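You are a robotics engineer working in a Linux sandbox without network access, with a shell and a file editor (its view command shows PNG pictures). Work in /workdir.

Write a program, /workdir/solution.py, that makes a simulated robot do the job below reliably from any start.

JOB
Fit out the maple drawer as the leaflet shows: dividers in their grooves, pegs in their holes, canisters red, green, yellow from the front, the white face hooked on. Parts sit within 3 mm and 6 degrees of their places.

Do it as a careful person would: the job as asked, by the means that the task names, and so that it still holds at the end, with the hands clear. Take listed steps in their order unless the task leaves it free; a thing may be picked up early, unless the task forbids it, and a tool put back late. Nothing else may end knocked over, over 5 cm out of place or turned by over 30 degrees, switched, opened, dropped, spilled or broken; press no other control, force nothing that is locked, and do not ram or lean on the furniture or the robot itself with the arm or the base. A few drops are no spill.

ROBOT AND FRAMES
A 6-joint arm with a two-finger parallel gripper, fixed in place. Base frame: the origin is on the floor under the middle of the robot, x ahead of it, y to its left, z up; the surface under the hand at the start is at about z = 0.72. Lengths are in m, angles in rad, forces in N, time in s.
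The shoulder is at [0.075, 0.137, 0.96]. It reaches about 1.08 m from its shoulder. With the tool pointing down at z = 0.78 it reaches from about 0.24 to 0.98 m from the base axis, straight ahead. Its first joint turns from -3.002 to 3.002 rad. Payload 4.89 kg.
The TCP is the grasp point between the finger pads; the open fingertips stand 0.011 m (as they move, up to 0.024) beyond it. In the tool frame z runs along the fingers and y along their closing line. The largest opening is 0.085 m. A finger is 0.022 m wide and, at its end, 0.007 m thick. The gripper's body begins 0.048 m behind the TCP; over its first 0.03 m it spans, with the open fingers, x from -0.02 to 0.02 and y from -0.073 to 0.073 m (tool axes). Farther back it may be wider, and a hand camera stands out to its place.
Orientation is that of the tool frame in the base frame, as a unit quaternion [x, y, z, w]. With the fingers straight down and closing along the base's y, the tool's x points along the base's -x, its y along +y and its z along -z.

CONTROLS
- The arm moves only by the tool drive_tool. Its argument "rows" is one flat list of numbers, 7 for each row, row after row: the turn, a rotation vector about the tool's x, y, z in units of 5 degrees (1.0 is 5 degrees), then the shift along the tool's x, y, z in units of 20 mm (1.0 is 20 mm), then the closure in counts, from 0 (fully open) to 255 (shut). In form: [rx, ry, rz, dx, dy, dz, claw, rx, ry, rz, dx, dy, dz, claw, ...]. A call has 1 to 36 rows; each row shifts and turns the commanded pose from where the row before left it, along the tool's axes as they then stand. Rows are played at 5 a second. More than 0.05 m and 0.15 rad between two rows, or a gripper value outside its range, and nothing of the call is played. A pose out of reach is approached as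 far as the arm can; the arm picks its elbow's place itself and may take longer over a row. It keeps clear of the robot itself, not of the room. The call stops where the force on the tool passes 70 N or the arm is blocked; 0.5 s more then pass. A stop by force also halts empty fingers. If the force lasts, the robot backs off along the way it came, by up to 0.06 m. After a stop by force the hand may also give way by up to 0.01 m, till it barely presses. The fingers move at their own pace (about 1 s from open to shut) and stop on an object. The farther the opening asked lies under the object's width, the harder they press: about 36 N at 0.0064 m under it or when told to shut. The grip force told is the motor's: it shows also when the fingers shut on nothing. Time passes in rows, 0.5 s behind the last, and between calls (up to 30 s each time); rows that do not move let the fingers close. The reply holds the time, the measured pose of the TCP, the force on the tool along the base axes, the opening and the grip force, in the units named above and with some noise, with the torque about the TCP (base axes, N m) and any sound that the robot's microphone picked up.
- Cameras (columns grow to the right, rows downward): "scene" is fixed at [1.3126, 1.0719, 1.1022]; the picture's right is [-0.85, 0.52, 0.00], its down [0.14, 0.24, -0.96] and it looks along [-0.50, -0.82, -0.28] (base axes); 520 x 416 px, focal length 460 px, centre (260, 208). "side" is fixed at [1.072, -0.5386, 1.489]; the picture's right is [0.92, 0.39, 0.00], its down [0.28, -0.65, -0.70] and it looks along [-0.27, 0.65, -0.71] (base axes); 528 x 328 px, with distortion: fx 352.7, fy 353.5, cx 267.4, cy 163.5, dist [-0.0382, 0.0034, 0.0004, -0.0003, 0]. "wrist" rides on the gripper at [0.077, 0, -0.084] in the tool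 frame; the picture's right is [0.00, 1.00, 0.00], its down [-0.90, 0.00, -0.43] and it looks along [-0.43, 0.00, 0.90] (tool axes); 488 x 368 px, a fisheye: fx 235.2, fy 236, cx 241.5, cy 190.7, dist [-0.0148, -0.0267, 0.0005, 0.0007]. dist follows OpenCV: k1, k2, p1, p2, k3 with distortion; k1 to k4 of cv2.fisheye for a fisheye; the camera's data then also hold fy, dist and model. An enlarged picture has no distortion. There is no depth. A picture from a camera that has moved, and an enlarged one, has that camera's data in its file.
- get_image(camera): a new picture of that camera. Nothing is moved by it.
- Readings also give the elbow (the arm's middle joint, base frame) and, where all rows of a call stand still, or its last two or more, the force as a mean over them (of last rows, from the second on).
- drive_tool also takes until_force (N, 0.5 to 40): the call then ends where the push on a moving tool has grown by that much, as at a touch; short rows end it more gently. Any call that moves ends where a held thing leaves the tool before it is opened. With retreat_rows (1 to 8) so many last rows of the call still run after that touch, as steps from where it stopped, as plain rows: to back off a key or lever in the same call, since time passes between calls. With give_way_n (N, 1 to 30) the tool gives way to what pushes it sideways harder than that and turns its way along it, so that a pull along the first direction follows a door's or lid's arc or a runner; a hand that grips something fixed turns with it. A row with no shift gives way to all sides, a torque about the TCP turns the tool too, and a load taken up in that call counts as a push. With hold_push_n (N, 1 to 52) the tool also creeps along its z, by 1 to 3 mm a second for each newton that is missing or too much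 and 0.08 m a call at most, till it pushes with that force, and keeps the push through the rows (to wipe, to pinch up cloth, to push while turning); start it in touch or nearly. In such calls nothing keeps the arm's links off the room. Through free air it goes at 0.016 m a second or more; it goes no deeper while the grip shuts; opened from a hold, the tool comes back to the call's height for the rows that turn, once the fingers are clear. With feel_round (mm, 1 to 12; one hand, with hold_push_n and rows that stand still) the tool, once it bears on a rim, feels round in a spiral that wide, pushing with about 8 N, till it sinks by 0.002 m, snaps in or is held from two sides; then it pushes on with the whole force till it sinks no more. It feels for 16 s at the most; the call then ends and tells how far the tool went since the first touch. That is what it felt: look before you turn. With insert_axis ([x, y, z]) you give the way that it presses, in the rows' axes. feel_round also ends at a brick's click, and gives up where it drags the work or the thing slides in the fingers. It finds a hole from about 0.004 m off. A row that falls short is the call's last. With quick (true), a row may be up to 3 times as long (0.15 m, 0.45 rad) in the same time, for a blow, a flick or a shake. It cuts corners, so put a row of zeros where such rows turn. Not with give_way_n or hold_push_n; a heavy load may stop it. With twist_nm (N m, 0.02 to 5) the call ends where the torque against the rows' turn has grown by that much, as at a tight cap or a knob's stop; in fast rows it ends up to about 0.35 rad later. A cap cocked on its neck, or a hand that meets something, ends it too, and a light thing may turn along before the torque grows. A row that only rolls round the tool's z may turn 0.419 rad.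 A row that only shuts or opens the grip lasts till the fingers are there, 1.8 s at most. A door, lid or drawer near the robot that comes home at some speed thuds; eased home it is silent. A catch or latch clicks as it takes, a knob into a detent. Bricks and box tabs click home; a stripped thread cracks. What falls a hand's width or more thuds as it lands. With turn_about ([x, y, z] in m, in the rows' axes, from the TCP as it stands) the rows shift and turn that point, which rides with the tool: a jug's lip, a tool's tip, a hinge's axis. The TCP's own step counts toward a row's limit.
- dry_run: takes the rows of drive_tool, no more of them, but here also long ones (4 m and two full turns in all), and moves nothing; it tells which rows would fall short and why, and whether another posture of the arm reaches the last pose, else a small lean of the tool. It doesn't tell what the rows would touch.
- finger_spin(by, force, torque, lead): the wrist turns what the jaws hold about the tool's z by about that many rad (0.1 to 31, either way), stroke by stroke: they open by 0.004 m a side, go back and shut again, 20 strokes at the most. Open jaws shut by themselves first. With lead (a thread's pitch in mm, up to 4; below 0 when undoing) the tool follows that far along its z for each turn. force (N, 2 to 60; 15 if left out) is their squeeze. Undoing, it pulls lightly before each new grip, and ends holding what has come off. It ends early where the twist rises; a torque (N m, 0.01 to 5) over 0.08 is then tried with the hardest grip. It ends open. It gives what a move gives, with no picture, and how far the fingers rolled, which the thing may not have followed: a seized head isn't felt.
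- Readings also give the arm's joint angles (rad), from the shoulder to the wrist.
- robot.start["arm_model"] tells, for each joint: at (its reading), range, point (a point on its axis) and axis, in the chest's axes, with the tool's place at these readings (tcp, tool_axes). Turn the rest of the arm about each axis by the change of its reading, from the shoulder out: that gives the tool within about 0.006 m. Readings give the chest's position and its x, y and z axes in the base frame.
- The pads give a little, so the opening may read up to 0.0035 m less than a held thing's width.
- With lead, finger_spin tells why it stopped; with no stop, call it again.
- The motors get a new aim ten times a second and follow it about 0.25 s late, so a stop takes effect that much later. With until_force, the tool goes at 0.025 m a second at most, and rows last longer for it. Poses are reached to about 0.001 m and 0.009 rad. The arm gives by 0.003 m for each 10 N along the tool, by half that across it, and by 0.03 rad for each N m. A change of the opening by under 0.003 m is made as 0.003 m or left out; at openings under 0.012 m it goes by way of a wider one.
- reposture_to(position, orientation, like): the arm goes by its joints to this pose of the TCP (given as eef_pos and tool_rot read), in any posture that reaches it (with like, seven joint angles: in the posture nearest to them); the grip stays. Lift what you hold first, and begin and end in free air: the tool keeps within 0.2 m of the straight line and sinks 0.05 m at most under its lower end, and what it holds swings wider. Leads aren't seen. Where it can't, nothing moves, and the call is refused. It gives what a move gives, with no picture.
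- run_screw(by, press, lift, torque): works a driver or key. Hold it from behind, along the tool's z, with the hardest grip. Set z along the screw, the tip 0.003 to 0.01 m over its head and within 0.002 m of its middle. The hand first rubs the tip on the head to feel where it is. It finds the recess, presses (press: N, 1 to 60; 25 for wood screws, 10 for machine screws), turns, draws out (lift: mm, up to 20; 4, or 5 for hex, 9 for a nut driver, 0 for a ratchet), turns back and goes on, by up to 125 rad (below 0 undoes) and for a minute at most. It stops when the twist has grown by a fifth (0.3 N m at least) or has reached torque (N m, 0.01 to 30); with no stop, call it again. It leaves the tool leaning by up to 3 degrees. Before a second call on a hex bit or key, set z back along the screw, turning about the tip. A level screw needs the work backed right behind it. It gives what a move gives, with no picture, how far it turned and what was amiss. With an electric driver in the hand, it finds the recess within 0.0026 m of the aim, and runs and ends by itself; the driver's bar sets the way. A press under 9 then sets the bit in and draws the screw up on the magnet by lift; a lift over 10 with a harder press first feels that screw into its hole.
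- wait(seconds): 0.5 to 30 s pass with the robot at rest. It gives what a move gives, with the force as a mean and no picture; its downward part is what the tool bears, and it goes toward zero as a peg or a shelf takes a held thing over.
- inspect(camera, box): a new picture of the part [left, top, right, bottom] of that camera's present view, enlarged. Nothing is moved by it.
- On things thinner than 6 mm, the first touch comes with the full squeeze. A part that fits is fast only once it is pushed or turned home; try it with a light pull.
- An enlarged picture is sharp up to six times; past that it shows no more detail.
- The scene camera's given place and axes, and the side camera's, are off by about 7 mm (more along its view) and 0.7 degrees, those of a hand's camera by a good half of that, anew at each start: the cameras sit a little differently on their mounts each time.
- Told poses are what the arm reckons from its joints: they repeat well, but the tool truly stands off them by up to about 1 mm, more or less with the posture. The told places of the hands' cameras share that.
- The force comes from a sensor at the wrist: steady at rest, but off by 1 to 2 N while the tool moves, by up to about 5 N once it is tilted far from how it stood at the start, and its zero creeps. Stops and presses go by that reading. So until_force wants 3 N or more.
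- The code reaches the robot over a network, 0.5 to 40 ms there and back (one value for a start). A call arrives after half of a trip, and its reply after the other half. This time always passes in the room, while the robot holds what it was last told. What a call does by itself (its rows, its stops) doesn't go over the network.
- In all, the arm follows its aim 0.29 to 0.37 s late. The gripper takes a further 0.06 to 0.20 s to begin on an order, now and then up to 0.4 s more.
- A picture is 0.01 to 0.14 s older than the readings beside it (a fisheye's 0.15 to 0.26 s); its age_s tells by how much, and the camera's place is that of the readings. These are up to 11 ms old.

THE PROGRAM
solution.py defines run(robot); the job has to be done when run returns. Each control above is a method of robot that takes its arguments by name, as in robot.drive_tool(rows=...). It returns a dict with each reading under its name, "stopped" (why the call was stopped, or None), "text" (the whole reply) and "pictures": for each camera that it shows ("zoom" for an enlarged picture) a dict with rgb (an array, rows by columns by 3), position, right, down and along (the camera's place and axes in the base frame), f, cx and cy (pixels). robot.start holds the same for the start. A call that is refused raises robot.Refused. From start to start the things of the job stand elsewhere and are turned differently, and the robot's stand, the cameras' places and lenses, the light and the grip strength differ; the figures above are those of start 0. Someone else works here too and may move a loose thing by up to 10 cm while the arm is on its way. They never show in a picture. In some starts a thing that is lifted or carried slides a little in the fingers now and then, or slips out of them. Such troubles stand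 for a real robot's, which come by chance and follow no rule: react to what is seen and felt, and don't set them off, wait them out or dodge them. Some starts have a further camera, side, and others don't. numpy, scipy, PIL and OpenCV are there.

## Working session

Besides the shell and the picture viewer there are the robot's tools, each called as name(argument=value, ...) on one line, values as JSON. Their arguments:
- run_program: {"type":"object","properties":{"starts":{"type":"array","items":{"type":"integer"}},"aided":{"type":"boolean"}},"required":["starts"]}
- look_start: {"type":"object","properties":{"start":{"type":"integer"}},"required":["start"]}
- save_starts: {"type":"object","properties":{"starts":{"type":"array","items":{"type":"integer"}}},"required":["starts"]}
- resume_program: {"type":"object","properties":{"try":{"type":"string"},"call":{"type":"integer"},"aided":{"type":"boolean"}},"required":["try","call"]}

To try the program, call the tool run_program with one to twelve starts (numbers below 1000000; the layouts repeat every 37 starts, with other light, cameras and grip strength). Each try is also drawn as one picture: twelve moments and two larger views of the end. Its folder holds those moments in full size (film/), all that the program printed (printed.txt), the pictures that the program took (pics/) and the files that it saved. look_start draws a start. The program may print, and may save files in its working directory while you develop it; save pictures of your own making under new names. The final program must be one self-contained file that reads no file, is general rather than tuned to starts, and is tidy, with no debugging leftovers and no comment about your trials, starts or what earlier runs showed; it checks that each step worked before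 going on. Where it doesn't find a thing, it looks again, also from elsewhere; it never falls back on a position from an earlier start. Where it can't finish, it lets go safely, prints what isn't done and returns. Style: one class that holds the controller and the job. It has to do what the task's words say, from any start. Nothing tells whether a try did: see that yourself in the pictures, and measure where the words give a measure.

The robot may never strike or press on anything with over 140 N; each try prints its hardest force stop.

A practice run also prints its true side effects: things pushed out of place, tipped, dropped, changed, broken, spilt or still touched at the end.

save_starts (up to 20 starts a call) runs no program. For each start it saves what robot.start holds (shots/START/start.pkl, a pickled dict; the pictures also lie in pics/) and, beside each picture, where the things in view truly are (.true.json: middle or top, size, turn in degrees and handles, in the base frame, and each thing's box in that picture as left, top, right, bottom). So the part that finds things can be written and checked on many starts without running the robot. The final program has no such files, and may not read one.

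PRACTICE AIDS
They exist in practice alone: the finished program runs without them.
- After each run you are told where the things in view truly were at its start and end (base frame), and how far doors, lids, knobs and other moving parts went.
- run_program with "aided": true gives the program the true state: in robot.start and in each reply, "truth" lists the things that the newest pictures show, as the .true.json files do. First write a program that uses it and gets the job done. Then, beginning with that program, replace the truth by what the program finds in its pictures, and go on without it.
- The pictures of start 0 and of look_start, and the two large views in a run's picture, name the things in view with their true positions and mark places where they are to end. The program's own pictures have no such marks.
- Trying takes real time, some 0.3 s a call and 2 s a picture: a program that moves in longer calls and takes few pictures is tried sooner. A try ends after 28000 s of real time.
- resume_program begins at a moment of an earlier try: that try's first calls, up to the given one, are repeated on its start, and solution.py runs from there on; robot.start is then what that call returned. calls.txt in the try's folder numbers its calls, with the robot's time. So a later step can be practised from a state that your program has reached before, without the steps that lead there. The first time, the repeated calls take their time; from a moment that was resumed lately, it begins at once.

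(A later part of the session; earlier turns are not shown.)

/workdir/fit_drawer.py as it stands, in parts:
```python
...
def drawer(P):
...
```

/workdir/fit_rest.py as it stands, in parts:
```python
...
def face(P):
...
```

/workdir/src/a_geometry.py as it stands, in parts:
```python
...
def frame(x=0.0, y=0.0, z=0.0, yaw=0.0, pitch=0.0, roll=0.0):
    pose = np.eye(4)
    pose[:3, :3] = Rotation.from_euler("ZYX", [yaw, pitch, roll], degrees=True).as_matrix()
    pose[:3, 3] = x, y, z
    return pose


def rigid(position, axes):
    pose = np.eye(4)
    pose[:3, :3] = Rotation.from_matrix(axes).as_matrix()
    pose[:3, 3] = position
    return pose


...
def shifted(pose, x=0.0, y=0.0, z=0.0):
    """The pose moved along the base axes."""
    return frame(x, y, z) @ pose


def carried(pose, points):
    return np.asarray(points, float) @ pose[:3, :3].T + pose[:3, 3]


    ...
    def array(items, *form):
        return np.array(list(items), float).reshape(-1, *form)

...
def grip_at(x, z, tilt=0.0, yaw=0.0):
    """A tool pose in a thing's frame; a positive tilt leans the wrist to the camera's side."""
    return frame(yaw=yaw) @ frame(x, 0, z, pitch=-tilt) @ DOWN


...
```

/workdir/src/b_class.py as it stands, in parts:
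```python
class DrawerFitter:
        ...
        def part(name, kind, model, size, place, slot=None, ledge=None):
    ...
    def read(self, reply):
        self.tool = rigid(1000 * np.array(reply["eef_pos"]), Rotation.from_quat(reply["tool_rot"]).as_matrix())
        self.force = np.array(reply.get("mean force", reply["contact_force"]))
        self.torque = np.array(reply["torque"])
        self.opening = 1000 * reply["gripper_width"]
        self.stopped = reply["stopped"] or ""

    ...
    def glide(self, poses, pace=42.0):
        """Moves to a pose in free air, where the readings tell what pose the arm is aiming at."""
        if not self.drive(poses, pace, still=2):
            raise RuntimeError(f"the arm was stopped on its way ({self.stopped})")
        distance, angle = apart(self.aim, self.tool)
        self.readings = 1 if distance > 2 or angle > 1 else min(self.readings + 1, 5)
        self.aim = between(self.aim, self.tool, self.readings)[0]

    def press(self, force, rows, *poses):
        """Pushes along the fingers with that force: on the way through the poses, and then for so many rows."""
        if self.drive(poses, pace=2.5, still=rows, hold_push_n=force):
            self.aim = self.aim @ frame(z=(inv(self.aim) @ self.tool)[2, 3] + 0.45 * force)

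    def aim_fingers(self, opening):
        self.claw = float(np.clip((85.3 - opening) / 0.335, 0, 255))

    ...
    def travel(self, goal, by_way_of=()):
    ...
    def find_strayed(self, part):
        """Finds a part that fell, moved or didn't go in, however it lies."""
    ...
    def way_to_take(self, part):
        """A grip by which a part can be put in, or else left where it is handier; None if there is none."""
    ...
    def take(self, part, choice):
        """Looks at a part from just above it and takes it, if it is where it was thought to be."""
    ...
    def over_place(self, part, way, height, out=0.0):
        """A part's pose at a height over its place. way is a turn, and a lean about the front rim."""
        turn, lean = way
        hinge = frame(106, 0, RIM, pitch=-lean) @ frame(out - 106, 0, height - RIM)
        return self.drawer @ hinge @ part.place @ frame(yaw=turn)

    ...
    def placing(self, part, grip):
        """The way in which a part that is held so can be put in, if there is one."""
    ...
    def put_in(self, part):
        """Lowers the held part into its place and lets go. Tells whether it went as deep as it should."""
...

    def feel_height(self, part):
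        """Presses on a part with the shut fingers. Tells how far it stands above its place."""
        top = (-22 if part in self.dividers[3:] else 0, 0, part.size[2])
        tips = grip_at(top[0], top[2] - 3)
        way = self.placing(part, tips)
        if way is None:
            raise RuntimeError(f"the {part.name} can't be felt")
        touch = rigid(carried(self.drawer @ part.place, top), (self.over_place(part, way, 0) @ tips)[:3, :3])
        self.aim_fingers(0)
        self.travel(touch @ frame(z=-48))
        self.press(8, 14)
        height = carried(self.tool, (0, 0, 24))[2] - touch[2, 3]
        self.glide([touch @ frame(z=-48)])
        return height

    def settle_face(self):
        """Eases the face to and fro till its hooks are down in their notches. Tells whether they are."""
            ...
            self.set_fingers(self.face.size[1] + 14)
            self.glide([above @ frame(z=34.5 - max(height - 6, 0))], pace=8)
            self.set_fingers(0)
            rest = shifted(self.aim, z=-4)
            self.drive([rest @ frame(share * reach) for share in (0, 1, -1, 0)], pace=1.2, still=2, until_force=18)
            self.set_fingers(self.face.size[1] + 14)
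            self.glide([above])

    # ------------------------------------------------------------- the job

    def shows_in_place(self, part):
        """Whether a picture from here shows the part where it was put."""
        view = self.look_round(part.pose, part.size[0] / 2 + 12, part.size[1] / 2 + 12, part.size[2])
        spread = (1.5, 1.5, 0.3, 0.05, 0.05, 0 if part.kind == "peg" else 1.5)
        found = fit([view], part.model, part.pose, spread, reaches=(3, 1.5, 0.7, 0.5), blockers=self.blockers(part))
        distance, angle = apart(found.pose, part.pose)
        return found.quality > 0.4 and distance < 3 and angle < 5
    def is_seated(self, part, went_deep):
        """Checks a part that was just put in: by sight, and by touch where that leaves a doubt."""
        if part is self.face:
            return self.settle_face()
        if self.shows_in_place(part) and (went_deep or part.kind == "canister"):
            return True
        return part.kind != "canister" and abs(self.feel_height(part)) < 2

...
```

View /workdir/view/a.png

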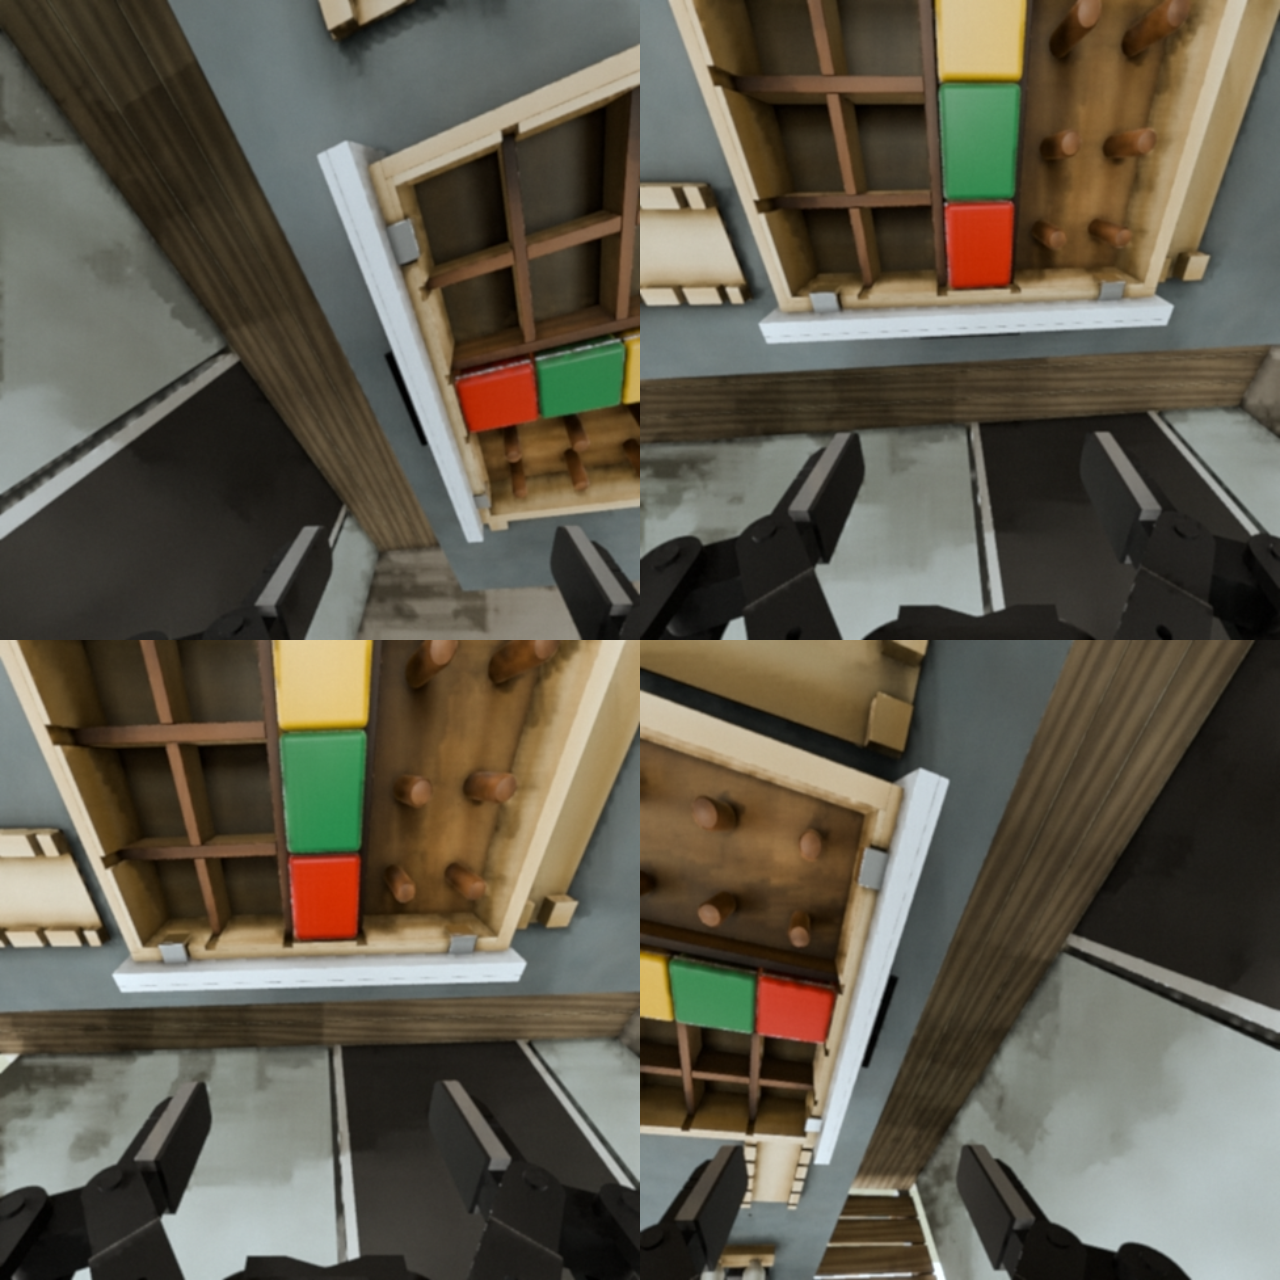

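```bash
cd /workdir && python3 - <<'E'
import glob,re
for f in sorted(glob.glob('runs/0[2-4]*/dev.txt')):
    t=open(f).read()
    for m in re.finditer(r'> let_go white face[^\n]*\n(.*?)(?=> (?:locate|fit_part|tidy|take|move_leaflet)|END|\Z)',t,re.S):
        if 'settle_face' not in m.group(1): continue
        pre=t[:m.start()]
        g=re.findall(r'grasp \(([^)]*)\) drawer \(([^)]*)\) \S+ held \(([^)]*)\)',pre)[-1]
        last=re.findall(r'#\d+ t\S+ \d+r[^\[]*\[([^\]]*)\] F \[([^\]]*)\]',pre)[-3:]
        feels=re.findall(r'hold_push_n=8 \[\s*\S+\s+\S+\s+(\S+?)\s*\]',m.group(1))
        print(f.split('/')[1],'dx',g[1].split()[0],'lean',g[2].split()[-1],'gz',g[0].split('|')[0].split()[-1],'Fx',[l[1].split(',')[0] for l in last],'feel',feels)
E
```

```text
020_start16 dx 814.81 lean 4.18 gz 92.31 Fx ['-0.7', '-0.03', '-0.65'] feel ['835.5']
020_start17 dx 715.57 lean 0.06 gz 90.60 Fx ['0.21', '-0.71', '-0.18'] feel ['835.9']
020_start2 dx 865.16 lean 8.00 gz 89.99 Fx ['0.37', '-0.67', '-1.53'] feel ['836.7']
020_start20 dx 815.29 lean 1.91 gz 90.32 Fx ['0.54', '0.62', '0.19'] feel ['836.7']
020_start21 dx 765.95 lean 0.10 gz 90.12 Fx ['0.1', '-0.11', '0.13'] feel ['836.5']
021_start23 dx 813.98 lean -0.18 gz 90.65 Fx ['0.26', '0.07', '-0.32'] feel ['837.4']
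021_start24 dx 815.37 lean -0.21 gz 90.30 Fx ['0.73', '0.35', '0.35'] feel ['835.6']
021_start26 dx 714.18 lean -0.09 gz 91.27 Fx ['1.98', '1.55', '2.34'] feel ['837.4']
021_start31 dx 714.96 lean -0.07 gz 91.09 Fx ['2.91', '2.97', '2.98'] feel ['836.3']
021_start9 dx 814.32 lean 4.00 gz 90.99 Fx ['0.25', '-0.79', '-2.18'] feel ['836.5']
023_start17 dx 715.35 lean 0.15 gz 97.12 Fx ['0.42', '0.26', '0.77'] feel ['842.', '842.', '842.1', '842.1']
023_start17 dx 715.55 lean 0.08 gz 97.32 Fx ['0.34', '0.78', '0.63'] feel ['841.9', '841.9', '835.9']
024_start40 dx 865.20 lean 7.92 gz 90.90 Fx ['2.39', '0.11', '1.3'] feel ['837.']
024_start41 dx 764.94 lean 0.20 gz 89.75 Fx ['0.17', '0.16', '0.15'] feel ['835.9']
024_start42 dx 765.43 lean -0.04 gz 89.50 Fx ['0.21', '0.17', '0.54'] feel ['835.4']
024_start64 dx 765.28 lean -0.08 gz 90.43 Fx ['0.63', '-0.29', '0.02'] feel ['842.7', '836.9']
024_start66 dx 814.85 lean 1.99 gz 89.37 Fx ['-0.51', '1.8', '1.82'] feel ['843.3', '843.', '837.2']
024_start69 dx 764.28 lean 0.11 gz 89.90 Fx ['2.75', '3.16', '5.22'] feel ['836.5']
024_start70 dx 715.63 lean 0.11 gz 92.17 Fx ['-0.33', '-0.61', '-0.71'] feel ['836.6']
024_start73 dx 815.83 lean 4.01 gz 90.45 Fx ['2.67', '2.19', '1.72'] feel ['836.6']
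025_start43 dx 813.78 lean 0.07 gz 90.31 Fx ['-0.32', '-0.7', '-1.03'] feel ['836.2']
025_start44 dx 715.36 lean -0.02 gz 90.07 Fx ['-0.2', '0.06', '-0.22'] feel ['836.8']
025_start45 dx 764.41 lean 0.15 gz 91.21 Fx ['0.68', '0.14', '2.02'] feel ['836.6']
025_start46 dx 814.88 lean 4.00 gz 91.16 Fx ['0.78', '1.14', '0.93'] feel ['836.7']
025_start47 dx 865.26 lean 8.01 gz 89.89 Fx ['-0.52', '-4.24', '-5.4'] feel ['837.1']
025_start48 dx 864.28 lean 8.06 gz 89.81 Fx ['0.3', '1.05', '0.92'] feel ['836.7']
025_start49 dx 764.54 lean -0.01 gz 89.47 Fx ['2.64', '4.49', '4.16'] feel ['836.6']
025_start50 dx 814.71 lean 3.91 gz 91.47 Fx ['1.28', '1.66', '0.3'] feel ['837.3']
025_start51 dx 816.48 lean 0.09 gz 89.85 Fx ['0.22', '0.29', '0.39'] feel ['836.6']
025_start52 dx 763.49 lean -0.10 gz 89.67 Fx ['-0.68', '-1.18', '-0.93'] feel ['843.5', '843.8', '837.5']
025_start53 dx 814.12 lean 2.03 gz 90.79 Fx ['0.37', '-0.25', '-0.93'] feel ['837.9']
025_start54 dx 714.49 lean -0.09 gz 90.76 Fx ['3.14', '3.83', '4.63'] feel ['836.5']
028_start36 dx 815.60 lean 3.81 gz 89.53 Fx ['-0.17', '-0.24', '-1.26'] feel ['836.2']
028_start57 dx 813.28 lean 1.91 gz 90.25 Fx ['3.54', '4.04', '4.32'] feel ['841.7', '841.9', '835.7']
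028_start62 dx 766.05 lean 0.03 gz 90.44 Fx ['0.71', '0.27', '0.19'] feel ['836.6']
030_start32 dx 765.31 lean -0.09 gz 90.95 Fx ['1.04', '0.94', '0.46'] feel ['836.2']
030_start36 dx 815.57 lean 4.00 gz 90.04 Fx ['0.46', '0.02', '0.3'] feel ['836.7']
030_start62 dx 766.00 lean 0.06 gz 90.43 Fx ['0.4', '0.11', '0.24'] feel ['836.7']
030_start74 dx 814.71 lean 3.69 gz 91.07 Fx ['2.61', '4.85', '3.67'] feel ['837.']
030_start75 dx 765.27 lean -0.04 gz 90.51 Fx ['-1.0', '-1.91', '-1.24'] feel ['836.']
030_start76 dx 864.62 lean 7.77 gz 90.29 Fx ['0.21', '-1.96', '-3.18'] feel ['836.2']
030_start78 dx 765.13 lean -0.04 gz 90.12 Fx ['0.3', '0.66', '-0.14'] feel ['836.2']
030_start79 dx 756.73 lean 0.01 gz 90.46 Fx ['-0.17', '-0.63', '-0.76'] feel ['841.4', '841.', '835.2']
030_start80 dx 815.04 lean -0.04 gz 89.63 Fx ['0.29', '-0.07', '-0.14'] feel ['836.3']
030_start81 dx 713.01 lean -0.02 gz 90.76 Fx ['2.51', '3.92', '2.54'] feel ['835.7']
032_start82 dx 766.31 lean 0.20 gz 91.08 Fx ['1.16', '0.22', '0.9'] feel ['835.9']
032_start83 dx 813.81 lean 3.75 gz 91.01 Fx ['3.23', '3.97', '4.22'] feel ['836.1']
032_start84 dx 863.29 lean 5.88 gz 90.47 Fx ['1.13', '1.38', '0.62'] feel ['842.9', '842.9', '842.9', '836.8']
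032_start85 dx 865.31 lean 7.86 gz 90.64 Fx ['0.56', '-2.17', '-3.11'] feel ['835.8']
032_start86 dx 765.52 lean -0.30 gz 90.48 Fx ['2.2', '2.17', '2.19'] feel ['836.8']
032_start87 dx 815.25 lean 4.01 gz 90.51 Fx ['0.49', '0.64', '-0.24'] feel ['836.4']
032_start88 dx 814.21 lean -0.11 gz 90.69 Fx ['1.05', '0.71', '0.44'] feel ['842.3', '836.4']
032_start89 dx 766.13 lean -0.08 gz 89.86 Fx ['-0.79', '-2.26', '-2.91'] feel ['836.9']
032_start90 dx 815.93 lean 1.83 gz 95.26 Fx ['0.76', '0.48', '0.43'] feel ['836.8']
032_start91 dx 715.70 lean -0.03 gz 90.61 Fx ['0.65', '0.54', '0.15'] feel ['836.2']
032_start92 dx 715.48 lean 0.05 gz 90.17 Fx ['0.95', '0.23', '-0.5'] feel ['836.1']
032_start93 dx 864.94 lean 8.25 gz 90.37 Fx ['1.02', '0.25', '1.94'] feel ['836.1']
034_start40 dx 863.27 lean 6.14 gz 90.89 Fx ['-0.02', '0.58', '1.18'] feel ['836.8']
034_start44 dx 715.28 lean 0.01 gz 84.12 Fx ['0.56', '0.3', '0.28'] feel ['836.8']
034_start48 dx 863.57 lean 6.03 gz 82.44 Fx ['1.01', '2.92', '2.76'] feel ['842.6', '842.6', '842.7', '842.5']
034_start48 dx 862.26 lean 6.24 gz 83.64 Fx ['2.21', '2.99', '2.84'] feel ['842.7', '842.6', '842.6', '836.8']
034_start57 dx 813.41 lean 2.14 gz 90.17 Fx ['2.1', '2.09', '1.36'] feel ['841.9', '841.9', '841.9', '841.7']
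046_start108 dx 863.27 lean 7.86 gz 90.95 Fx ['2.93', '2.22', '1.96'] feel ['842.7', '843.', '842.9', '842.8']
046_start108 dx 861.46 lean 7.84 gz 83.55 Fx ['3.79', '4.19', '4.75'] feel ['842.8', '842.7', '842.8', '842.8']
046_start108 dx 859.41 lean 7.80 gz 83.15 Fx ['5.02', '3.34', '4.81'] feel ['842.7', '836.8']
046_start110 dx 815.36 lean 3.87 gz 89.98 Fx ['0.18', '0.3', '-0.32'] feel ['837.6']
046_start111 dx 814.85 lean 4.11 gz 90.27 Fx ['-0.27', '1.25', '0.86'] feel ['842.9', '836.8']
046_start114 dx 865.73 lean 7.95 gz 90.69 Fx ['0.81', '-0.49', '-0.85'] feel ['837.']
046_start119 dx 764.98 lean 0.02 gz 89.64 Fx ['0.21', '-0.07', '-0.53'] feel ['836.4']
046_start120 dx 815.94 lean 4.12 gz 91.18 Fx ['0.2', '-0.12', '-0.06'] feel ['836.5']
046_start122 dx 864.26 lean 7.95 gz 90.65 Fx ['0.05', '-0.36', '0.03'] feel ['842.7', '836.8']
046_start124 dx 814.19 lean 3.87 gz 90.65 Fx ['1.17', '1.24', '0.57'] feel ['836.8']
046_start126 dx 765.02 lean 0.18 gz 91.05 Fx ['0.05', '-0.51', '-0.5'] feel ['837.3']
046_start127 dx 814.16 lean 1.81 gz 90.29 Fx ['1.38', '0.38', '0.63'] feel ['836.4']
046_start130 dx 863.99 lean 7.99 gz 90.02 Fx ['0.87', '2.43', '1.29'] feel ['842.7', '836.8']
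```

```bash
cd /workdir && grep -n "STATE" runs/046_start108/dev.txt | awk '{print $2}' | tr '\n' ' '; echo; grep "STATE" runs/046_start112/dev.txt | awk '{print $2}' | tr '\n' ' '; echo; cat src/z_dev.py | cut -c1-220; cat build.py; ls plan*.py
```

```text
0 39 60 81 103 125 142 159 176 193 210 227 243 259 259 298 350 427 486 488 490 492 494 496 498 500 502 
0 39 63 84 106 128 145 162 179 196 213 230 246 262 262 292 337 382 427 472 517 562 564 566 568 570 572 574 576 578 578 623 668 713 758 803 848 


# ======== development hooks ========
import pickle, time, traceback, warnings; warnings.simplefilter('ignore')
LOG = []; STATES = {}; RESUME = None
def _show(P):
    e = Rotation.from_matrix(P[:3, :3]).as_euler('ZYX', degrees=True); return '(%.2f %.2f %.2f|%.2f %.2f %.2f)' % (*P[:3, 3], *e)
def _slim(v):
    return {k: x for k, x in vars(v).items() if k != 'image'}
_fit = fit
def fit(views, model, pose, spread, *a, **k):
    k = {**dict(zip(('reaches', 'blockers', 'pivot'), a)), **k}
    r = _fit(views, model, pose, spread, **k)
    if QUIET: return r
    LOG.append(dict(kind='fit', views=[_slim(v) for v in views], model=vars(model), pose=pose, spread=spread, k=k, out=r.pose, quality=r.quality))
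    if VERBOSE: print('    fit', model.colour, [v.n for v in views], 'q%.2f' % r.quality, _show(r.pose), 'd', _show(inv(pose) @ r.pose))
    return r
_scan = scan
def scan(view, model, around, reach, turns, count=3):
    r = _scan(view, model, around, reach, turns, count)
    LOG.append(dict(kind='scan', views=[_slim(view)], model=vars(model), pose=around, reach=reach, turns=turns, out=r[0][1], all=r))
    if VERBOSE: print('    scan', model.colour, view.n, [round(s, 2) for s, _ in r], _show(r[0][1]))
    return r
VERBOSE = True; QUIET = False
_hunt, _rwu = hunt, right_way_up
def hunt(views, model, *a):
    global QUIET; QUIET = True; t = time.process_time(); r = _hunt(views, model, *a); QUIET = False
    LOG.append(dict(kind='hunt', views=[_slim(v) for v in views], model=vars(model), args=a, out=r[0][1], all=r, k={'blockers': as_blockers(a[2] + a[3])}))
    print('  hunt', [v.n for v in views], [round(s, 2) for s, _ in r[:4]], _show(r[0][1]), '%.0fs' % (time.process_time() - t)); return r
def right_way_up(views, model, pose, blockers):
    global QUIET; QUIET = True; r = _rwu(views, model, pose, blockers); QUIET = False
    LOG.append(dict(kind='flip', views=[_slim(v) for v in views], model=vars(model), pose=pose, out=r.pose, quality=r.quality, k={'blockers': blockers}))
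    print('  flip q%.2f' % r.quality, _show(r.pose)); return r
_pt = peg_top
def peg_top(view, point, reach):
    r = _pt(view, point, reach); print('  peg_top', view.n, reach, r); return r
class Spy:
    def __init__(s, robot): s.robot, s.start, s.Refused, s.n, s.t, s.truth = robot, robot.start, robot.Refused, 0, robot.start['time'], robot.start.get('truth')
    def __getattr__(s, name):
        def call(**k):
            r = getattr(s.robot, name)(**k); s.n += 1; s.t = r.get('time', s.t)
            if r.get('truth'): s.truth = r['truth']
            if name == 'inspect': s.pic = r['pictures']['zoom']
            elif 'eef_pos' in r:
                print('  #%d t%.1f %s%s' % (s.n, s.t, name if name != 'drive_tool' else '%dr' % (len(k['rows']) // 7), ''.join(' %s=%s' % i for i in k.items() if i[0] != 'rows')), np.round(np.array(r['eef_pos']) * 1000, 
            return r
        return call
def _wrap(name):
    f = getattr(DrawerFitter, name)
    def g(self, *a, **k):
        if name in ('fit_part', 'find_strayed', 'make_room'):
            STATES[self.robot.n] = pickle.dumps({k: v for k, v in vars(self).items() if k not in ('robot', 'play')}); print('STATE', self.robot.n)
        print('>', name, *[x.name for x in a if hasattr(x, 'name')], 't%.0f' % self.robot.t); r = f(self, *a, **k)
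        if name in ('sight', 'level'): print('  grasp', _show(self.grasp @ DOWN), 'drawer', _show(self.drawer), r, 'held', _show(self.pose_of(self.held)))
        if name == 'sight' and self.robot.truth:
            t = min(self.robot.truth, key=lambda t: np.linalg.norm(1000 * np.array(t['centre']) - self.tool[:3, 3])); print('  TRUTH', t['name'], t['centre'], t['yaw'], t['tilt'], t['foot_top_z'])
        if name == 'survey': print('  drawer', _show(self.drawer), 'lens', _show(self.lens), 'leaflet', _show(self.leaflet), 'mount', _show(self.mount))
        if name in ('shows_in_place', 'check_place'): print('  =', r, 'q%.2f' % LOG[-1]['quality'], _show(inv(LOG[-1]['pose']) @ LOG[-1]['out']))
        if name == 'search_leaflet': print('  leaflet', _show(self.leaflet), [(t['centre'], t['yaw']) for t in self.robot.truth or [] if t['name'] == 'leaflet'])
        if name == 'take': print('  took' if self.held else '  not taken', 'cost %.0f open %.0f slant %.0f' % (a[1].cost, a[1].opening, slant(a[1].pose @ a[1].grip)), 'grip', _show(a[1].grip @ DOWN), 'rest', a[1].rest is
        if name == 'drag': print('  dragged', _show(a[1]), np.round(a[2]))
        if name == 'set_down': print('  left', _show(a[0].trail[-1]))
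        if name in ('study', 'set_down') and self.robot.truth:
            P = a[0].pose if a[0].pose is not None else a[1] if name == 'study' else a[0].trail[-1]; c = carried(P, np.mean(a[0].body, 0))
            ts = [t for t in self.robot.truth if a[0].name.split()[-1] in t['name'] or a[0].kind in t['name']]; ts = [t for t in ts if 'block' not in t['name'] and 'rack' not in t['name'] and 'rest' not in t['name']]
            if ts:
                t = min(ts, key=lambda t: np.linalg.norm(1000 * np.array(t['centre']) - c))
                print('  CHECK', a[0].name, r, 'rel', np.round(carried(inv(self.drawer), c)), 'tilt %.0f' % np.degrees(np.arccos(np.clip(P[2, 2], -1, 1))), '|', t['name'], 'err', np.round(c - 1000 * np.array(t['centre'])
        return r
    setattr(DrawerFitter, name, g)
for _n in ('survey', 'locate', 'take', 'put_in', 'sight', 'wiggle', 'level', 'fit_part', 'is_seated', 'let_go', 'make_room', 'drag', 'move_leaflet', 'find_strayed', 'study', 'set_down', 'settle_face', 'grip_deeper', 'sea
    if hasattr(DrawerFitter, _n): _wrap(_n)
_look = DrawerFitter.look
PICS = {}
def _look2(self, *a, **k):
    v = _look(self, *a, **k); v.n = self.robot.n; PICS[v.n] = cv2.imencode('.png', self.robot.pic['rgb'])[1]; return v
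DrawerFitter.look = _look2
def run(robot):
    import sys; out = sys.stdout; sys.stdout = open('dev.txt', 'w', buffering=1)
    spy = Spy(robot); t = time.time()
    if RESUME:
        job = DrawerFitter.__new__(DrawerFitter); vars(job).update(pickle.loads(__import__('zlib').decompress(__import__('base64').b64decode(RESUME[1])))); job.robot = spy; job.bumps, job.just_bumped = 0, False; [vars(p)
    else:
        job = DrawerFitter(spy); job.fisheye = {**job.fisheye, 'rgb': np.zeros_like(job.fisheye['rgb'][:, :, :1])}
    try:
        PLAN(job)
    except Exception:
        traceback.print_exc(file=__import__('sys').stdout); print('TRUTH', spy.truth)
    pickle.dump((LOG, PICS), open('log.pkl', 'wb')); pickle.dump(STATES, open('states.pkl', 'wb'))
    sys.stdout.close(); sys.stdout = out; print(*[l[:110] for l in open('dev.txt') if l[0] not in ' >S' and not l.startswith('TRUTH')][-6:], sep='')
    print('END t%.0f real %.0f done' % (spy.t, time.time() - t), ''.join('x' if p.done else '-' for p in job.parts))
import sys,pickle,zlib,base64
"""build.py [dev|planX.py] [RUN CALL]"""
src=open('/workdir/src/a_geometry.py').read()+open('/workdir/src/b_class.py').read()
if len(sys.argv)>1:
    src+=open('/workdir/src/z_dev.py').read()+('\ndef PLAN(job): job.run()\n' if sys.argv[1]=='dev' else '\n'+open(sys.argv[1]).read())
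if len(sys.argv)>2:
    st=pickle.load(open(f'/workdir/runs/{sys.argv[2]}/states.pkl','rb'))[int(sys.argv[3])]
    src+='\nRESUME = (%s, %r)\n'%(sys.argv[3],base64.b64encode(zlib.compress(st)))
open('/workdir/solution.py','w').write(src); compile(src,'solution.py','exec')
plan1.py
plan2.py
planD.py
planF.py
planR.py
planS.py
plan_test.py
```

```bash
cd /workdir && export OMP_NUM_THREADS=1 && python3 - <<'E'
p='src/b_class.py'
s=open(p).read()
old=s[s.index("    def feel_height(self"):s.index("    # ------------------------------------------------------------- the job")]
new='''    def feel_height(self, part, sways=()):
        """Presses on a part with the shut fingers. Tells how far it stands above its place.

        While it stands high, it is rubbed to and fro by each of the sways in turn.
        """
        def height():
            return carried(self.tool, (0, 0, 24))[2] - touch[2, 3]

        top = (-22 if part in self.dividers[3:] else 0, 0, part.size[2])
        tips = grip_at(top[0], top[2] - 3)
        way = self.placing(part, tips)
        if way is None:
            raise RuntimeError(f"the {part.name} can't be felt")
        touch = rigid(carried(self.drawer @ part.place, top), (self.over_place(part, way, 0) @ tips)[:3, :3])
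        self.aim_fingers(0)
        self.travel(touch @ frame(z=-48))
        self.press(8, 14)
        for sway in sways:
            if height() > 2.5:
                self.press(10, 6, *(self.aim @ frame(share * sway) for share in (1, -1, 0)))
        found = height()
        self.glide([touch @ frame(z=-48)])
        return found

'''
s=s.replace(old,new)
s=s.replace("            return self.settle_face()\n","            return abs(self.feel_height(part, sways=(4, -7, 10))) < 2.5\n")
open(p,'w').write(s)
E
cat > planG.py <<'E'
def PLAN(job):
    def tr(tag):
        out={}
        for cam in ('scene','wrist'):
            job.robot.get_image(camera=cam)
            for t in job.robot.truth:
                if 'face' in t['name'] or 'drawer box' in t['name']: out[t['name']]=(np.round(1000*np.array(t['centre']),2),t['yaw'],t['tilt'])
        print('TR',tag,out)
    tr('start')
    job.face.pose=job.drawer@job.face.place
    print('H',job.feel_height(job.face,sways=(4,-7,10)))
    tr('end')
E
python3 build.py planG.py 046_start108 350
```

```text
(no output)
```

resume_program(try="046_start108", call=350, aided=true)

```text
start 108: the program ran to its end; ended at 557 s after 8 calls; force stops 0; side effects: none; picture: runs/047_start108/film.png
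truly, at the start (base frame, m): long notched divider middle [0.933, -0.151, 0.748], turned 88.0 degrees; long plain divider middle [0.934, -0.111, 0.748], turned 88.0 degrees; long plain divider middle [0.932, -0.191, 0.748], turned 88.0 degrees; short notched divider middle [0.93, -0.271, 0.748], turned 88.0 degrees; short notched divider middle [0.931, -0.231, 0.748], turned 88.0 degrees; walnut cup peg middle [0.645, -0.227, 0.759], turned 65.0 degrees; walnut cup peg middle [0.601, -0.207, 0.759], turned 65.0 degrees; walnut cup peg middle [0.668, -0.177, 0.759], turned 65.0 degrees; walnut cup peg middle [0.624, -0.157, 0.759], turned 65.0 degrees; walnut cup peg middle [0.691, -0.127, 0.759], turned 65.0 degrees; walnut cup peg middle [0.647, -0.107, 0.759], turned 65.0 degrees; red canister middle [0.865, 0.521, 0.754], turned 105.0 degrees; green canister middle [0.777, 0.454, 0.754], turned -12.0 degrees; yellow canister middle [0.996, 0.494, 0.754], turned 74.0 degrees; white drawer face middle [0.862, 0.347, 0.771], turned -179.0 degrees; peg block middle [0.646, -0.167, 0.728], turned 65.0 degrees
truly, at the end (base frame, m): long notched divider middle [0.866, 0.04, 0.75], turned 90.0 degrees; long plain divider middle [0.866, 0.106, 0.75], turned 90.0 degrees; long plain divider middle [0.865, 0.169, 0.75], turned 90.0 degrees; short notched divider middle [0.899, 0.041, 0.75], turned -180.0 degrees; short notched divider middle [0.831, 0.041, 0.75], turned -180.0 degrees; walnut cup peg middle [0.803, 0.256, 0.763], turned 90.0 degrees; walnut cup peg middle [0.865, 0.202, 0.763], turned 90.0 degrees; walnut cup peg middle [0.803, 0.201, 0.763], turned 90.0 degrees; walnut cup peg middle [0.926, 0.256, 0.763], turned 90.0 degrees; walnut cup peg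 middle [0.865, 0.256, 0.763], turned 90.0 degrees; walnut cup peg middle [0.927, 0.202, 0.763], turned 90.0 degrees; red canister middle [0.932, 0.139, 0.762], turned 91.0 degrees; green canister middle [0.866, 0.138, 0.762], turned -90.0 degrees; yellow canister middle [0.801, 0.138, 0.762], turned 90.0 degrees; white drawer face middle [0.991, 0.133, 0.767], turned 90.0 degrees; maple drawer box middle [0.865, 0.132, 0.759], turned 90.0 degrees
TR start {'white drawer face': (array([990., 132., 774.]), 90.0, 0), 'maple drawer box': (array([865., 132., 7H 0.6259940515502649
TR end {'white drawer face': (array([991., 133., 767.]), 90.0, 1), 'maple drawer box': (array([865., 132., 759
END t557 real 18 done xxxxxxxxxxxxxx-
```

```bash
cd /workdir && cut -c1-250 runs/047_start108/dev.txt
```

```text
TR start {'white drawer face': (array([990., 132., 774.]), 90.0, 0), 'maple drawer box': (array([865., 132., 759.]), 90.0, 0)}
  #353 t548.8 3r [978.2 130.2 859.1] F [0.46, -0.49, -0.67] T [0.04, 0.0, 0.01] w0.0 
  #354 t552.2 14r hold_push_n=8 [980.9 130.1 842.9] F [-0.46, -0.34, 5.0] T [0.07, 0.06, 0.02] w0.0 
  #355 t555.6 14r hold_push_n=10 [982.2 128.9 836.8] F [-1.66, -2.24, 9.81] T [-0.03, 0.07, 0.04] w0.0 
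  #356 t556.8 3r [978.8 130.1 857.8] F [0.37, -0.42, 0.24] T [0.04, 0.12, 0.02] w0.0 
H 0.6259940515502649
TR end {'white drawer face': (array([991., 133., 767.]), 90.0, 1), 'maple drawer box': (array([865., 132., 759.]), 90.0, 0)}
```

```bash
cd /workdir && export OMP_NUM_THREADS=1 && cat > planG.py <<'E'
def PLAN(job):
    f=job.face; home=f.place
    def tr(tag):
        out={}
        for cam in ('scene','wrist'):
            job.robot.get_image(camera=cam)
            for t in job.robot.truth:
                if 'face' in t['name'] or 'drawer box' in t['name']: out[t['name'][:5]]=[round(1000*c) for c in t['centre']]+[t['yaw'],t['tilt']]
        print('TR',tag,out)
    for off in (2.2,-2.2,3.5,-3.5,0,5.5):
        f.done=False; f.pose=None; f.trail+=[job.drawer@home]*2
        job.find_strayed(f); f.done=False
        for k in range(3):
            if not job.held: job.take(f,job.way_to_take(f))
        f.place=shifted(home,y=off)
        job.put_in(f); f.place=home
        tr('placed %s'%off)
        print('H',job.feel_height(f,sways=(4,-7,10)))
        tr('end')
E
python3 build.py planG.py 046_start108 350
```

```text
(no output)
```

resume_program(try="046_start108", call=350, aided=true)

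```text
start 108: the program ran to its end; ended at 685 s after 86 calls; force stops 0; side effects: none; picture: runs/048_start108/film.png
truly, at the start (base frame, m): long notched divider middle [0.933, -0.151, 0.748], turned 88.0 degrees; long plain divider middle [0.934, -0.111, 0.748], turned 88.0 degrees; long plain divider middle [0.932, -0.191, 0.748], turned 88.0 degrees; short notched divider middle [0.93, -0.271, 0.748], turned 88.0 degrees; short notched divider middle [0.931, -0.231, 0.748], turned 88.0 degrees; walnut cup peg middle [0.645, -0.227, 0.759], turned 65.0 degrees; walnut cup peg middle [0.601, -0.207, 0.759], turned 65.0 degrees; walnut cup peg middle [0.668, -0.177, 0.759], turned 65.0 degrees; walnut cup peg middle [0.624, -0.157, 0.759], turned 65.0 degrees; walnut cup peg middle [0.691, -0.127, 0.759], turned 65.0 degrees; walnut cup peg middle [0.647, -0.107, 0.759], turned 65.0 degrees; red canister middle [0.865, 0.521, 0.754], turned 105.0 degrees; green canister middle [0.777, 0.454, 0.754], turned -12.0 degrees; yellow canister middle [0.996, 0.494, 0.754], turned 74.0 degrees; white drawer face middle [0.862, 0.347, 0.771], turned -179.0 degrees; peg block middle [0.646, -0.167, 0.728], turned 65.0 degrees
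truly, at the end (base frame, m): long notched divider middle [0.864, 0.04, 0.75], turned 90.0 degrees; long plain divider middle [0.864, 0.106, 0.75], turned 90.0 degrees; long plain divider middle [0.864, 0.169, 0.75], turned 90.0 degrees; short notched divider middle [0.897, 0.041, 0.75], turned -180.0 degrees; short notched divider middle [0.829, 0.041, 0.75], turned 180.0 degrees; walnut cup peg middle [0.801, 0.256, 0.763], turned 89.0 degrees; walnut cup peg middle [0.863, 0.201, 0.763], turned 124.0 degrees; walnut cup peg middle [0.823, 0.19, 0.748], turned 71.0 degrees; walnut cup peg middle [0.925, 0.256, 0.763], turned 80.0 degrees; walnut cup peg middle [0.881, 0.257, 0.748], turned 90.0 degrees; walnut cup peg middle [0.917, 0.202, 0.766], turned 80.0 degrees; red canister middle [0.93, 0.138, 0.762], turned 91.0 degrees; green canister middle [0.864, 0.138, 0.762], turned -90.0 degrees; yellow canister middle [0.799, 0.138, 0.762], turned 90.0 degrees; white drawer face middle [0.989, 0.134, 0.768], turned 90.0 degrees; maple drawer box middle [0.863, 0.132, 0.759], turned 90.0 degrees
TR placed 2.2 {'white': [989, 134, 768, 90.0, 0], 'maple': [863, 132, 759, 90.0, 0]}
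H 0.31068359122434686
TR end {'white': [989, 134, 768, 90.0, 1], 'maple': [863, 132, 759, 90.0, 0]}
Traceback (most recent call last):
AttributeError: 'NoneType' object has no attribute 'pose'

END t685 real 189 done xxxxxxxxxxxxxx-
```

```bash
cd /workdir && cut -c1-210 runs/048_start108/dev.txt | grep -v "STATE\|fit white\|scan white"
```

```text
> find_strayed white face t548
  #351 t548.8 3r [978.4 129.9 889.4] F [0.4, -0.55, -0.15] T [0.12, 0.06, 0.04] w0.0 
  #352 t554.2 24r [952.3  90.4 952.4] F [-0.41, -0.24, -0.89] T [0.1, -0.09, 0.0] w85.2 
  #354 t557.5 13r [968.2 116.2 958. ] F [0.16, -0.62, -0.19] T [0.07, 0.02, 0.03] w85.2 
  #356 t558.9 4r [946.1 132.  955.4] F [0.71, -0.76, -0.53] T [0.06, 0.04, 0.04] w85.2 
  #358 t562.1 13r [955.1 164.3 954. ] F [0.82, -0.41, 0.2] T [-0.02, 0.15, -0.01] w85.2 
  hunt [353, 355, 357, 359] [0.42, 0.42, 0.42, 0.04] (984.89 131.86 729.11|-89.62 0.18 -0.23) 6s
> study white face t562
  #360 t573.5 23r [951.   88.9 981.8] F [-0.27, -0.37, -0.75] T [0.11, -0.01, 0.04] w85.2 
  #362 t576.7 13r [966.6 117.3 987.8] F [-0.18, -0.82, -0.2] T [0.14, 0.02, 0.04] w85.2 
  #364 t578.1 4r [944.3 133.3 984.4] F [0.69, -0.61, -0.65] T [0.1, 0.06, 0.05] w85.2 
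  #366 t581.4 13r [954.9 169.1 983.1] F [0.98, -0.43, 0.64] T [0.01, 0.18, -0.01] w85.2 
  hunt [361, 363, 365, 367] [0.73, 0.43, 0.24, 0.07] (985.20 131.89 729.54|-89.69 0.11 -0.03) 4s
  flip q0.93 (985.20 131.89 729.54|-89.69 0.10 -0.03)
  CHECK white face True rel [122.   2.  55.] tilt 0 | white drawer face err [-4.8 -0.2  0.5] tilt 0
> take white face t581
  #368 t587.0 5r [971.2 131.8 872.1] F [1.16, -0.27, -0.64] T [0.08, 0.03, 0.06] w35.5 
> check_place white face t587
  = 0.8180925138064196 q0.89 (-0.01 -0.01 0.08|0.00 0.01 -0.00)
  #370 t588.4 2r [974.9 130.9 857. ] F [0.6, -0.4, -0.9] T [0.06, 0.07, 0.04] w35.5 
  #371 t590.4 7r until_force=5 [980.6 131.5 826. ] F [0.3, -0.5, 0.4] T [0.07, 0.06, 0.04] w35.5 
  #372 t591.8 1r [981.5 131.3 829.2] F [3.88, -0.34, 2.81] T [0.11, 0.22, 0.04] w18.7 
  #373 t593.2 4r [980.1 131.4 861. ] F [0.25, -0.47, -4.37] T [0.06, 0.11, 0.04] w18.0 
  took cost 38 open 36 slant 10 grip (0.00 -6.25 96.95|0.00 0.00 10.00) rest False
> put_in white face t593
> level white face t593
  #374 t595.0 6r [897.7 130.9 920.9] F [-0.59, -0.24, -4.47] T [0.05, 0.07, 0.02] w18.0 
    fit maple [375] q0.93 (863.33 132.65 719.94|0.25 0.01 0.01) d (0.06 2.00 0.00|0.57 -0.00 -0.00)
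  #376 t596.3 3r until_force=4 [898.4 133.6 908.3] F [0.1, -0.3, -4.2] T [0.04, 0.02, 0.03] w18.0 
  #377 t599.7 14r hold_push_n=13 [898.6 133.8 897.6] F [-1.43, -0.62, 6.88] T [0.09, 0.21, 0.05] w18.0 
> grip_deeper white face t600
  #378 t601.1 1r [898.7 133.8 897.2] F [0.27, -0.4, -0.55] T [0.06, 0.05, 0.02] w23.6 
  #379 t602.3 3r [898.8 133.4 880.1] F [0.3, -0.6, 0.3] T [0.11, 0.06, 0.05] w23.6 
  #380 t603.7 1r [898.5 133.5 880.3] F [-0.29, -0.37, 0.56] T [0.06, 0.12, 0.03] w18.0 
  #381 t604.9 3r [898.8 133.7 899.7] F [-0.03, 0.01, -4.11] T [-0.02, 0.02, 0.01] w18.0 
  grasp (-0.46 0.92 90.00|0.00 -0.00 0.00) drawer (863.33 132.65 719.94|0.25 0.01 0.01) False held (898.14 133.24 809.70|-89.84 -0.00 0.16)
> level white face t605
  #382 t606.1 3r [898.  132.9 915. ] F [-0.23, -0.67, -4.17] T [0.06, 0.0, 0.02] w18.0 
    fit maple [383] q0.94 (863.13 132.22 719.94|0.30 0.01 0.01) d (-0.21 -0.43 -0.00|0.05 -0.00 -0.00)
  #384 t607.6 3r until_force=4 [898.6 133.1 903.3] F [-0.1, -0.5, -3.9] T [0.1, 0.02, 0.04] w18.0 
  #385 t611.0 14r hold_push_n=13 [897.9 132.9 880.4] F [-1.43, -0.37, 5.1] T [0.02, 0.12, 0.06] w18.0 
  #386 t612.2 3r [897.9 132.9 893.5] F [-0.36, -0.5, -4.34] T [0.05, -0.06, 0.02] w18.0 
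  grasp (-0.46 0.92 82.97|0.00 0.08 0.00) drawer (863.13 132.22 719.94|0.30 0.01 0.01) True held (896.51 132.79 810.54|-89.84 0.24 -0.32)
  #387 t614.0 6r [979.9 135.9 896.1] F [0.89, -0.1, -4.45] T [0.02, 0.04, 0.03] w18.0 
> sight white face t614
    fit maple [389] q0.86 (862.31 132.50 719.94|0.37 0.01 0.01) d (-0.81 0.28 -0.00|0.06 -0.00 0.00)
  grasp (2.04 0.61 82.96|0.00 0.08 0.00) drawer (862.31 132.50 719.94|0.37 0.01 0.01) None held (989.73 136.60 814.24|-89.33 -0.10 7.66)
  TRUTH white drawer face [0.989, 0.136, 0.86] 91.0 7 [0.811, 0.909]
  #390 t615.7 5r [986.7 133.6 838.5] F [1.19, -0.69, -4.65] T [0.14, 0.15, 0.06] w18.0 
> sight white face t616
    fit maple [392] q0.68 (862.08 132.85 719.94|0.07 0.01 0.01) d (-0.23 0.35 -0.00|-0.30 0.00 -0.00)
  grasp (2.03 0.53 82.95|-0.01 0.08 0.00) drawer (862.08 132.85 719.94|0.07 0.01 0.01) None held (997.29 134.32 756.45|-89.83 0.01 8.03)
  TRUTH white drawer face [0.996, 0.134, 0.802] 90.0 8 [0.753, 0.851]
  #393 t617.6 6r [979.6 133.1 835.2] F [3.2, -0.94, -4.27] T [0.07, -0.04, 0.11] w18.0 
  #394 t619.2 5r [980.9 133.2 823.8] F [3.76, -0.74, -1.96] T [0.05, -0.01, 0.06] w18.0 
> wiggle t619
  #395 t625.4 28r [980.9 133.1 823.7] F [4.68, -0.03, 1.91] T [0.13, 0.03, 0.09] w18.0 
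  #396 t628.0 10r [976.6 132.4 906.6] F [0.41, -0.46, -4.47] T [0.08, 0.04, 0.03] w18.0 
> level white face t628
  #397 t629.5 4r [895.9 131.  907.5] F [-0.78, -0.49, -4.26] T [0.06, 0.05, 0.01] w18.0 
    fit maple [398] q0.94 (862.68 132.37 719.94|0.24 0.01 0.01) d (0.60 -0.48 -0.00|0.17 -0.00 -0.00)
  #399 t630.7 3r until_force=4 [897.2 130.3 895.7] F [-0.2, 0.2, -3.9] T [-0.03, -0.04, 0.02] w18.0 
  #400 t634.1 14r hold_push_n=13 [897.5 130.3 880.3] F [-2.18, -0.46, 6.16] T [0.0, 0.16, 0.02] w18.0 
  #401 t635.3 3r [897.5 130.3 892.1] F [0.13, -0.59, -3.82] T [0.1, 0.04, 0.0] w18.0 
  grasp (2.03 0.53 82.86|-0.01 0.08 0.00) drawer (862.68 132.37 719.94|0.24 0.01 0.01) True held (897.08 132.32 809.24|-89.83 0.00 0.08)
  #402 t637.1 6r [978.8 133.3 897.1] F [0.69, -0.54, -4.51] T [0.12, 0.07, 0.04] w18.0 
> sight white face t637
    fit maple [404] q0.83 (862.18 132.54 719.94|0.34 0.01 0.01) d (-0.50 0.17 -0.00|0.10 -0.00 0.00)
  grasp (1.97 0.66 82.85|-0.01 0.08 0.00) drawer (862.18 132.54 719.94|0.34 0.01 0.01) None held (989.25 134.62 815.15|-89.81 0.17 7.85)
  TRUTH white drawer face [0.988, 0.134, 0.861] 90.0 8 [0.812, 0.91]
  #405 t638.9 5r [986.1 133.4 839.4] F [0.54, -0.56, -4.55] T [0.09, 0.05, 0.04] w18.0 
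> sight white face t639
    fit maple [407] q0.70 (861.55 132.40 719.94|0.12 0.01 0.01) d (-0.62 -0.13 0.00|-0.22 0.00 -0.00)
  grasp (1.94 0.58 82.85|-0.03 0.08 0.00) drawer (861.55 132.40 719.94|0.12 0.01 0.01) None held (996.15 134.57 757.17|-89.80 0.16 7.83)
  TRUTH white drawer face [0.995, 0.134, 0.803] 90.0 8 [0.754, 0.852]
  #408 t641.0 7r [979.1 133.  835.4] F [2.04, -0.57, -4.01] T [0.16, -0.04, 0.1] w18.0 
  #409 t642.5 5r [980.8 132.8 823.9] F [4.79, -0.86, -2.22] T [0.0, 0.03, 0.12] w18.0 
  #410 t643.8 3r until_force=14 [980.6 133.3 825.4] F [3.77, -1.0, -4.92] T [0.16, -0.03, 0.12] w18.0 
> let_go white face t644
  #411 t645.0 1r [979.7 133.1 826.1] F [1.82, -0.54, -1.47] T [0.0, 0.15, 0.03] w27.6 
  #412 t646.2 3r [976.1 132.9 852.3] F [0.11, -0.27, -0.31] T [0.05, -0.03, 0.01] w27.6 
TR placed 2.2 {'white': [989, 134, 768, 90.0, 0], 'maple': [863, 132, 759, 90.0, 0]}
  #415 t647.4 3r [976.4 133.2 860.3] F [0.45, -0.6, -0.66] T [0.06, 0.05, 0.02] w0.0 
  #416 t650.8 14r hold_push_n=8 [980.2 133.4 836.5] F [-0.69, -0.09, 3.92] T [0.02, 0.15, 0.02] w0.0 
  #417 t652.0 3r [976.1 132.9 858.6] F [0.29, -0.93, -0.47] T [0.14, 0.06, 0.05] w0.0 
H 0.31068359122434686
TR end {'white': [989, 134, 768, 90.0, 1], 'maple': [863, 132, 759, 90.0, 0]}
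> find_strayed white face t652
  #420 t653.2 3r [976.1 132.7 888.4] F [0.56, -0.31, -0.36] T [0.09, 0.11, 0.04] w0.0 
  #421 t658.6 24r [950.9  92.6 951.2] F [-0.68, -0.59, -1.27] T [0.13, -0.12, 0.02] w84.8 
  #423 t661.9 13r [966.5 118.4 957.8] F [-0.2, -0.87, -0.79] T [0.13, -0.08, 0.04] w84.8 
  #425 t663.3 4r [944.7 134.3 955.2] F [0.48, -0.92, -0.36] T [0.11, 0.03, 0.05] w84.8 
  #427 t666.5 13r [953.3 167.4 953.4] F [1.33, -0.62, 0.61] T [0.09, 0.23, -0.02] w84.8 
  hunt [422, 424, 426, 428] [0.43, 0.43, 0.43, 0.07] (983.05 133.93 722.86|-89.71 0.15 -0.85) 5s
> study white face t666
  #429 t676.9 23r [950.1  91.8 975.5] F [-0.49, -0.49, -1.18] T [0.11, -0.08, 0.01] w84.8 
  #431 t680.2 13r [965.2 119.5 980.9] F [0.08, -0.54, -0.47] T [0.05, 0.02, 0.04] w84.8 
  #433 t681.6 4r [942.7 135.8 978.9] F [1.02, -0.98, -0.44] T [0.15, 0.13, 0.05] w84.8 
  #435 t684.8 13r [952.9 171.1 976.3] F [0.76, -0.44, 0.32] T [0.06, 0.11, 0.0] w84.8 
  hunt [430, 432, 434, 436] [0.64, 0.29, 0.15, 0.11] (982.96 134.16 723.31|-89.80 0.13 -0.90) 4s
  flip q0.89 (983.01 134.16 723.31|-89.79 0.13 -0.86)
  CHECK white face True rel [122.   1.  48.] tilt 1 | white drawer face err [-5.3  0.1  0.3] tilt 1
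> take white face t685
Traceback (most recent call last):
  File "solution.py", line 2184, in run
    PLAN(job)
    ~~~~^^^^^
  File "solution.py", line 2204, in PLAN
    if not job.held: job.take(f,job.way_to_take(f))
                     ~~~~~~~~^^^^^^^^^^^^^^^^^^^^^^
  File "solution.py", line 2151, in g
    print('>', name, *[x.name for x in a if hasattr(x, 'name')], 't%.0f' % self.robot.t); r = f(self, *a, **k)
                                                                                              ~^^^^^^^^^^^^^^^
  File "solution.py", line 1525, in take
    part.pose = choice.pose
                ^^^^^^^^^^^
AttributeError: 'NoneType' object has no attribute 'pose'
TRUTH [{'name': 'long notched divider', 'centre': [0.864, 0.04, 0.75], 'size': [0.008, 0.207, 0.045], 'yaw': 90.0, 'tilt': 0, 'foot_top_z': [0.728, 0.773]}, {'name': 'long plain divider', 'centre': [0.864, 0.10
```

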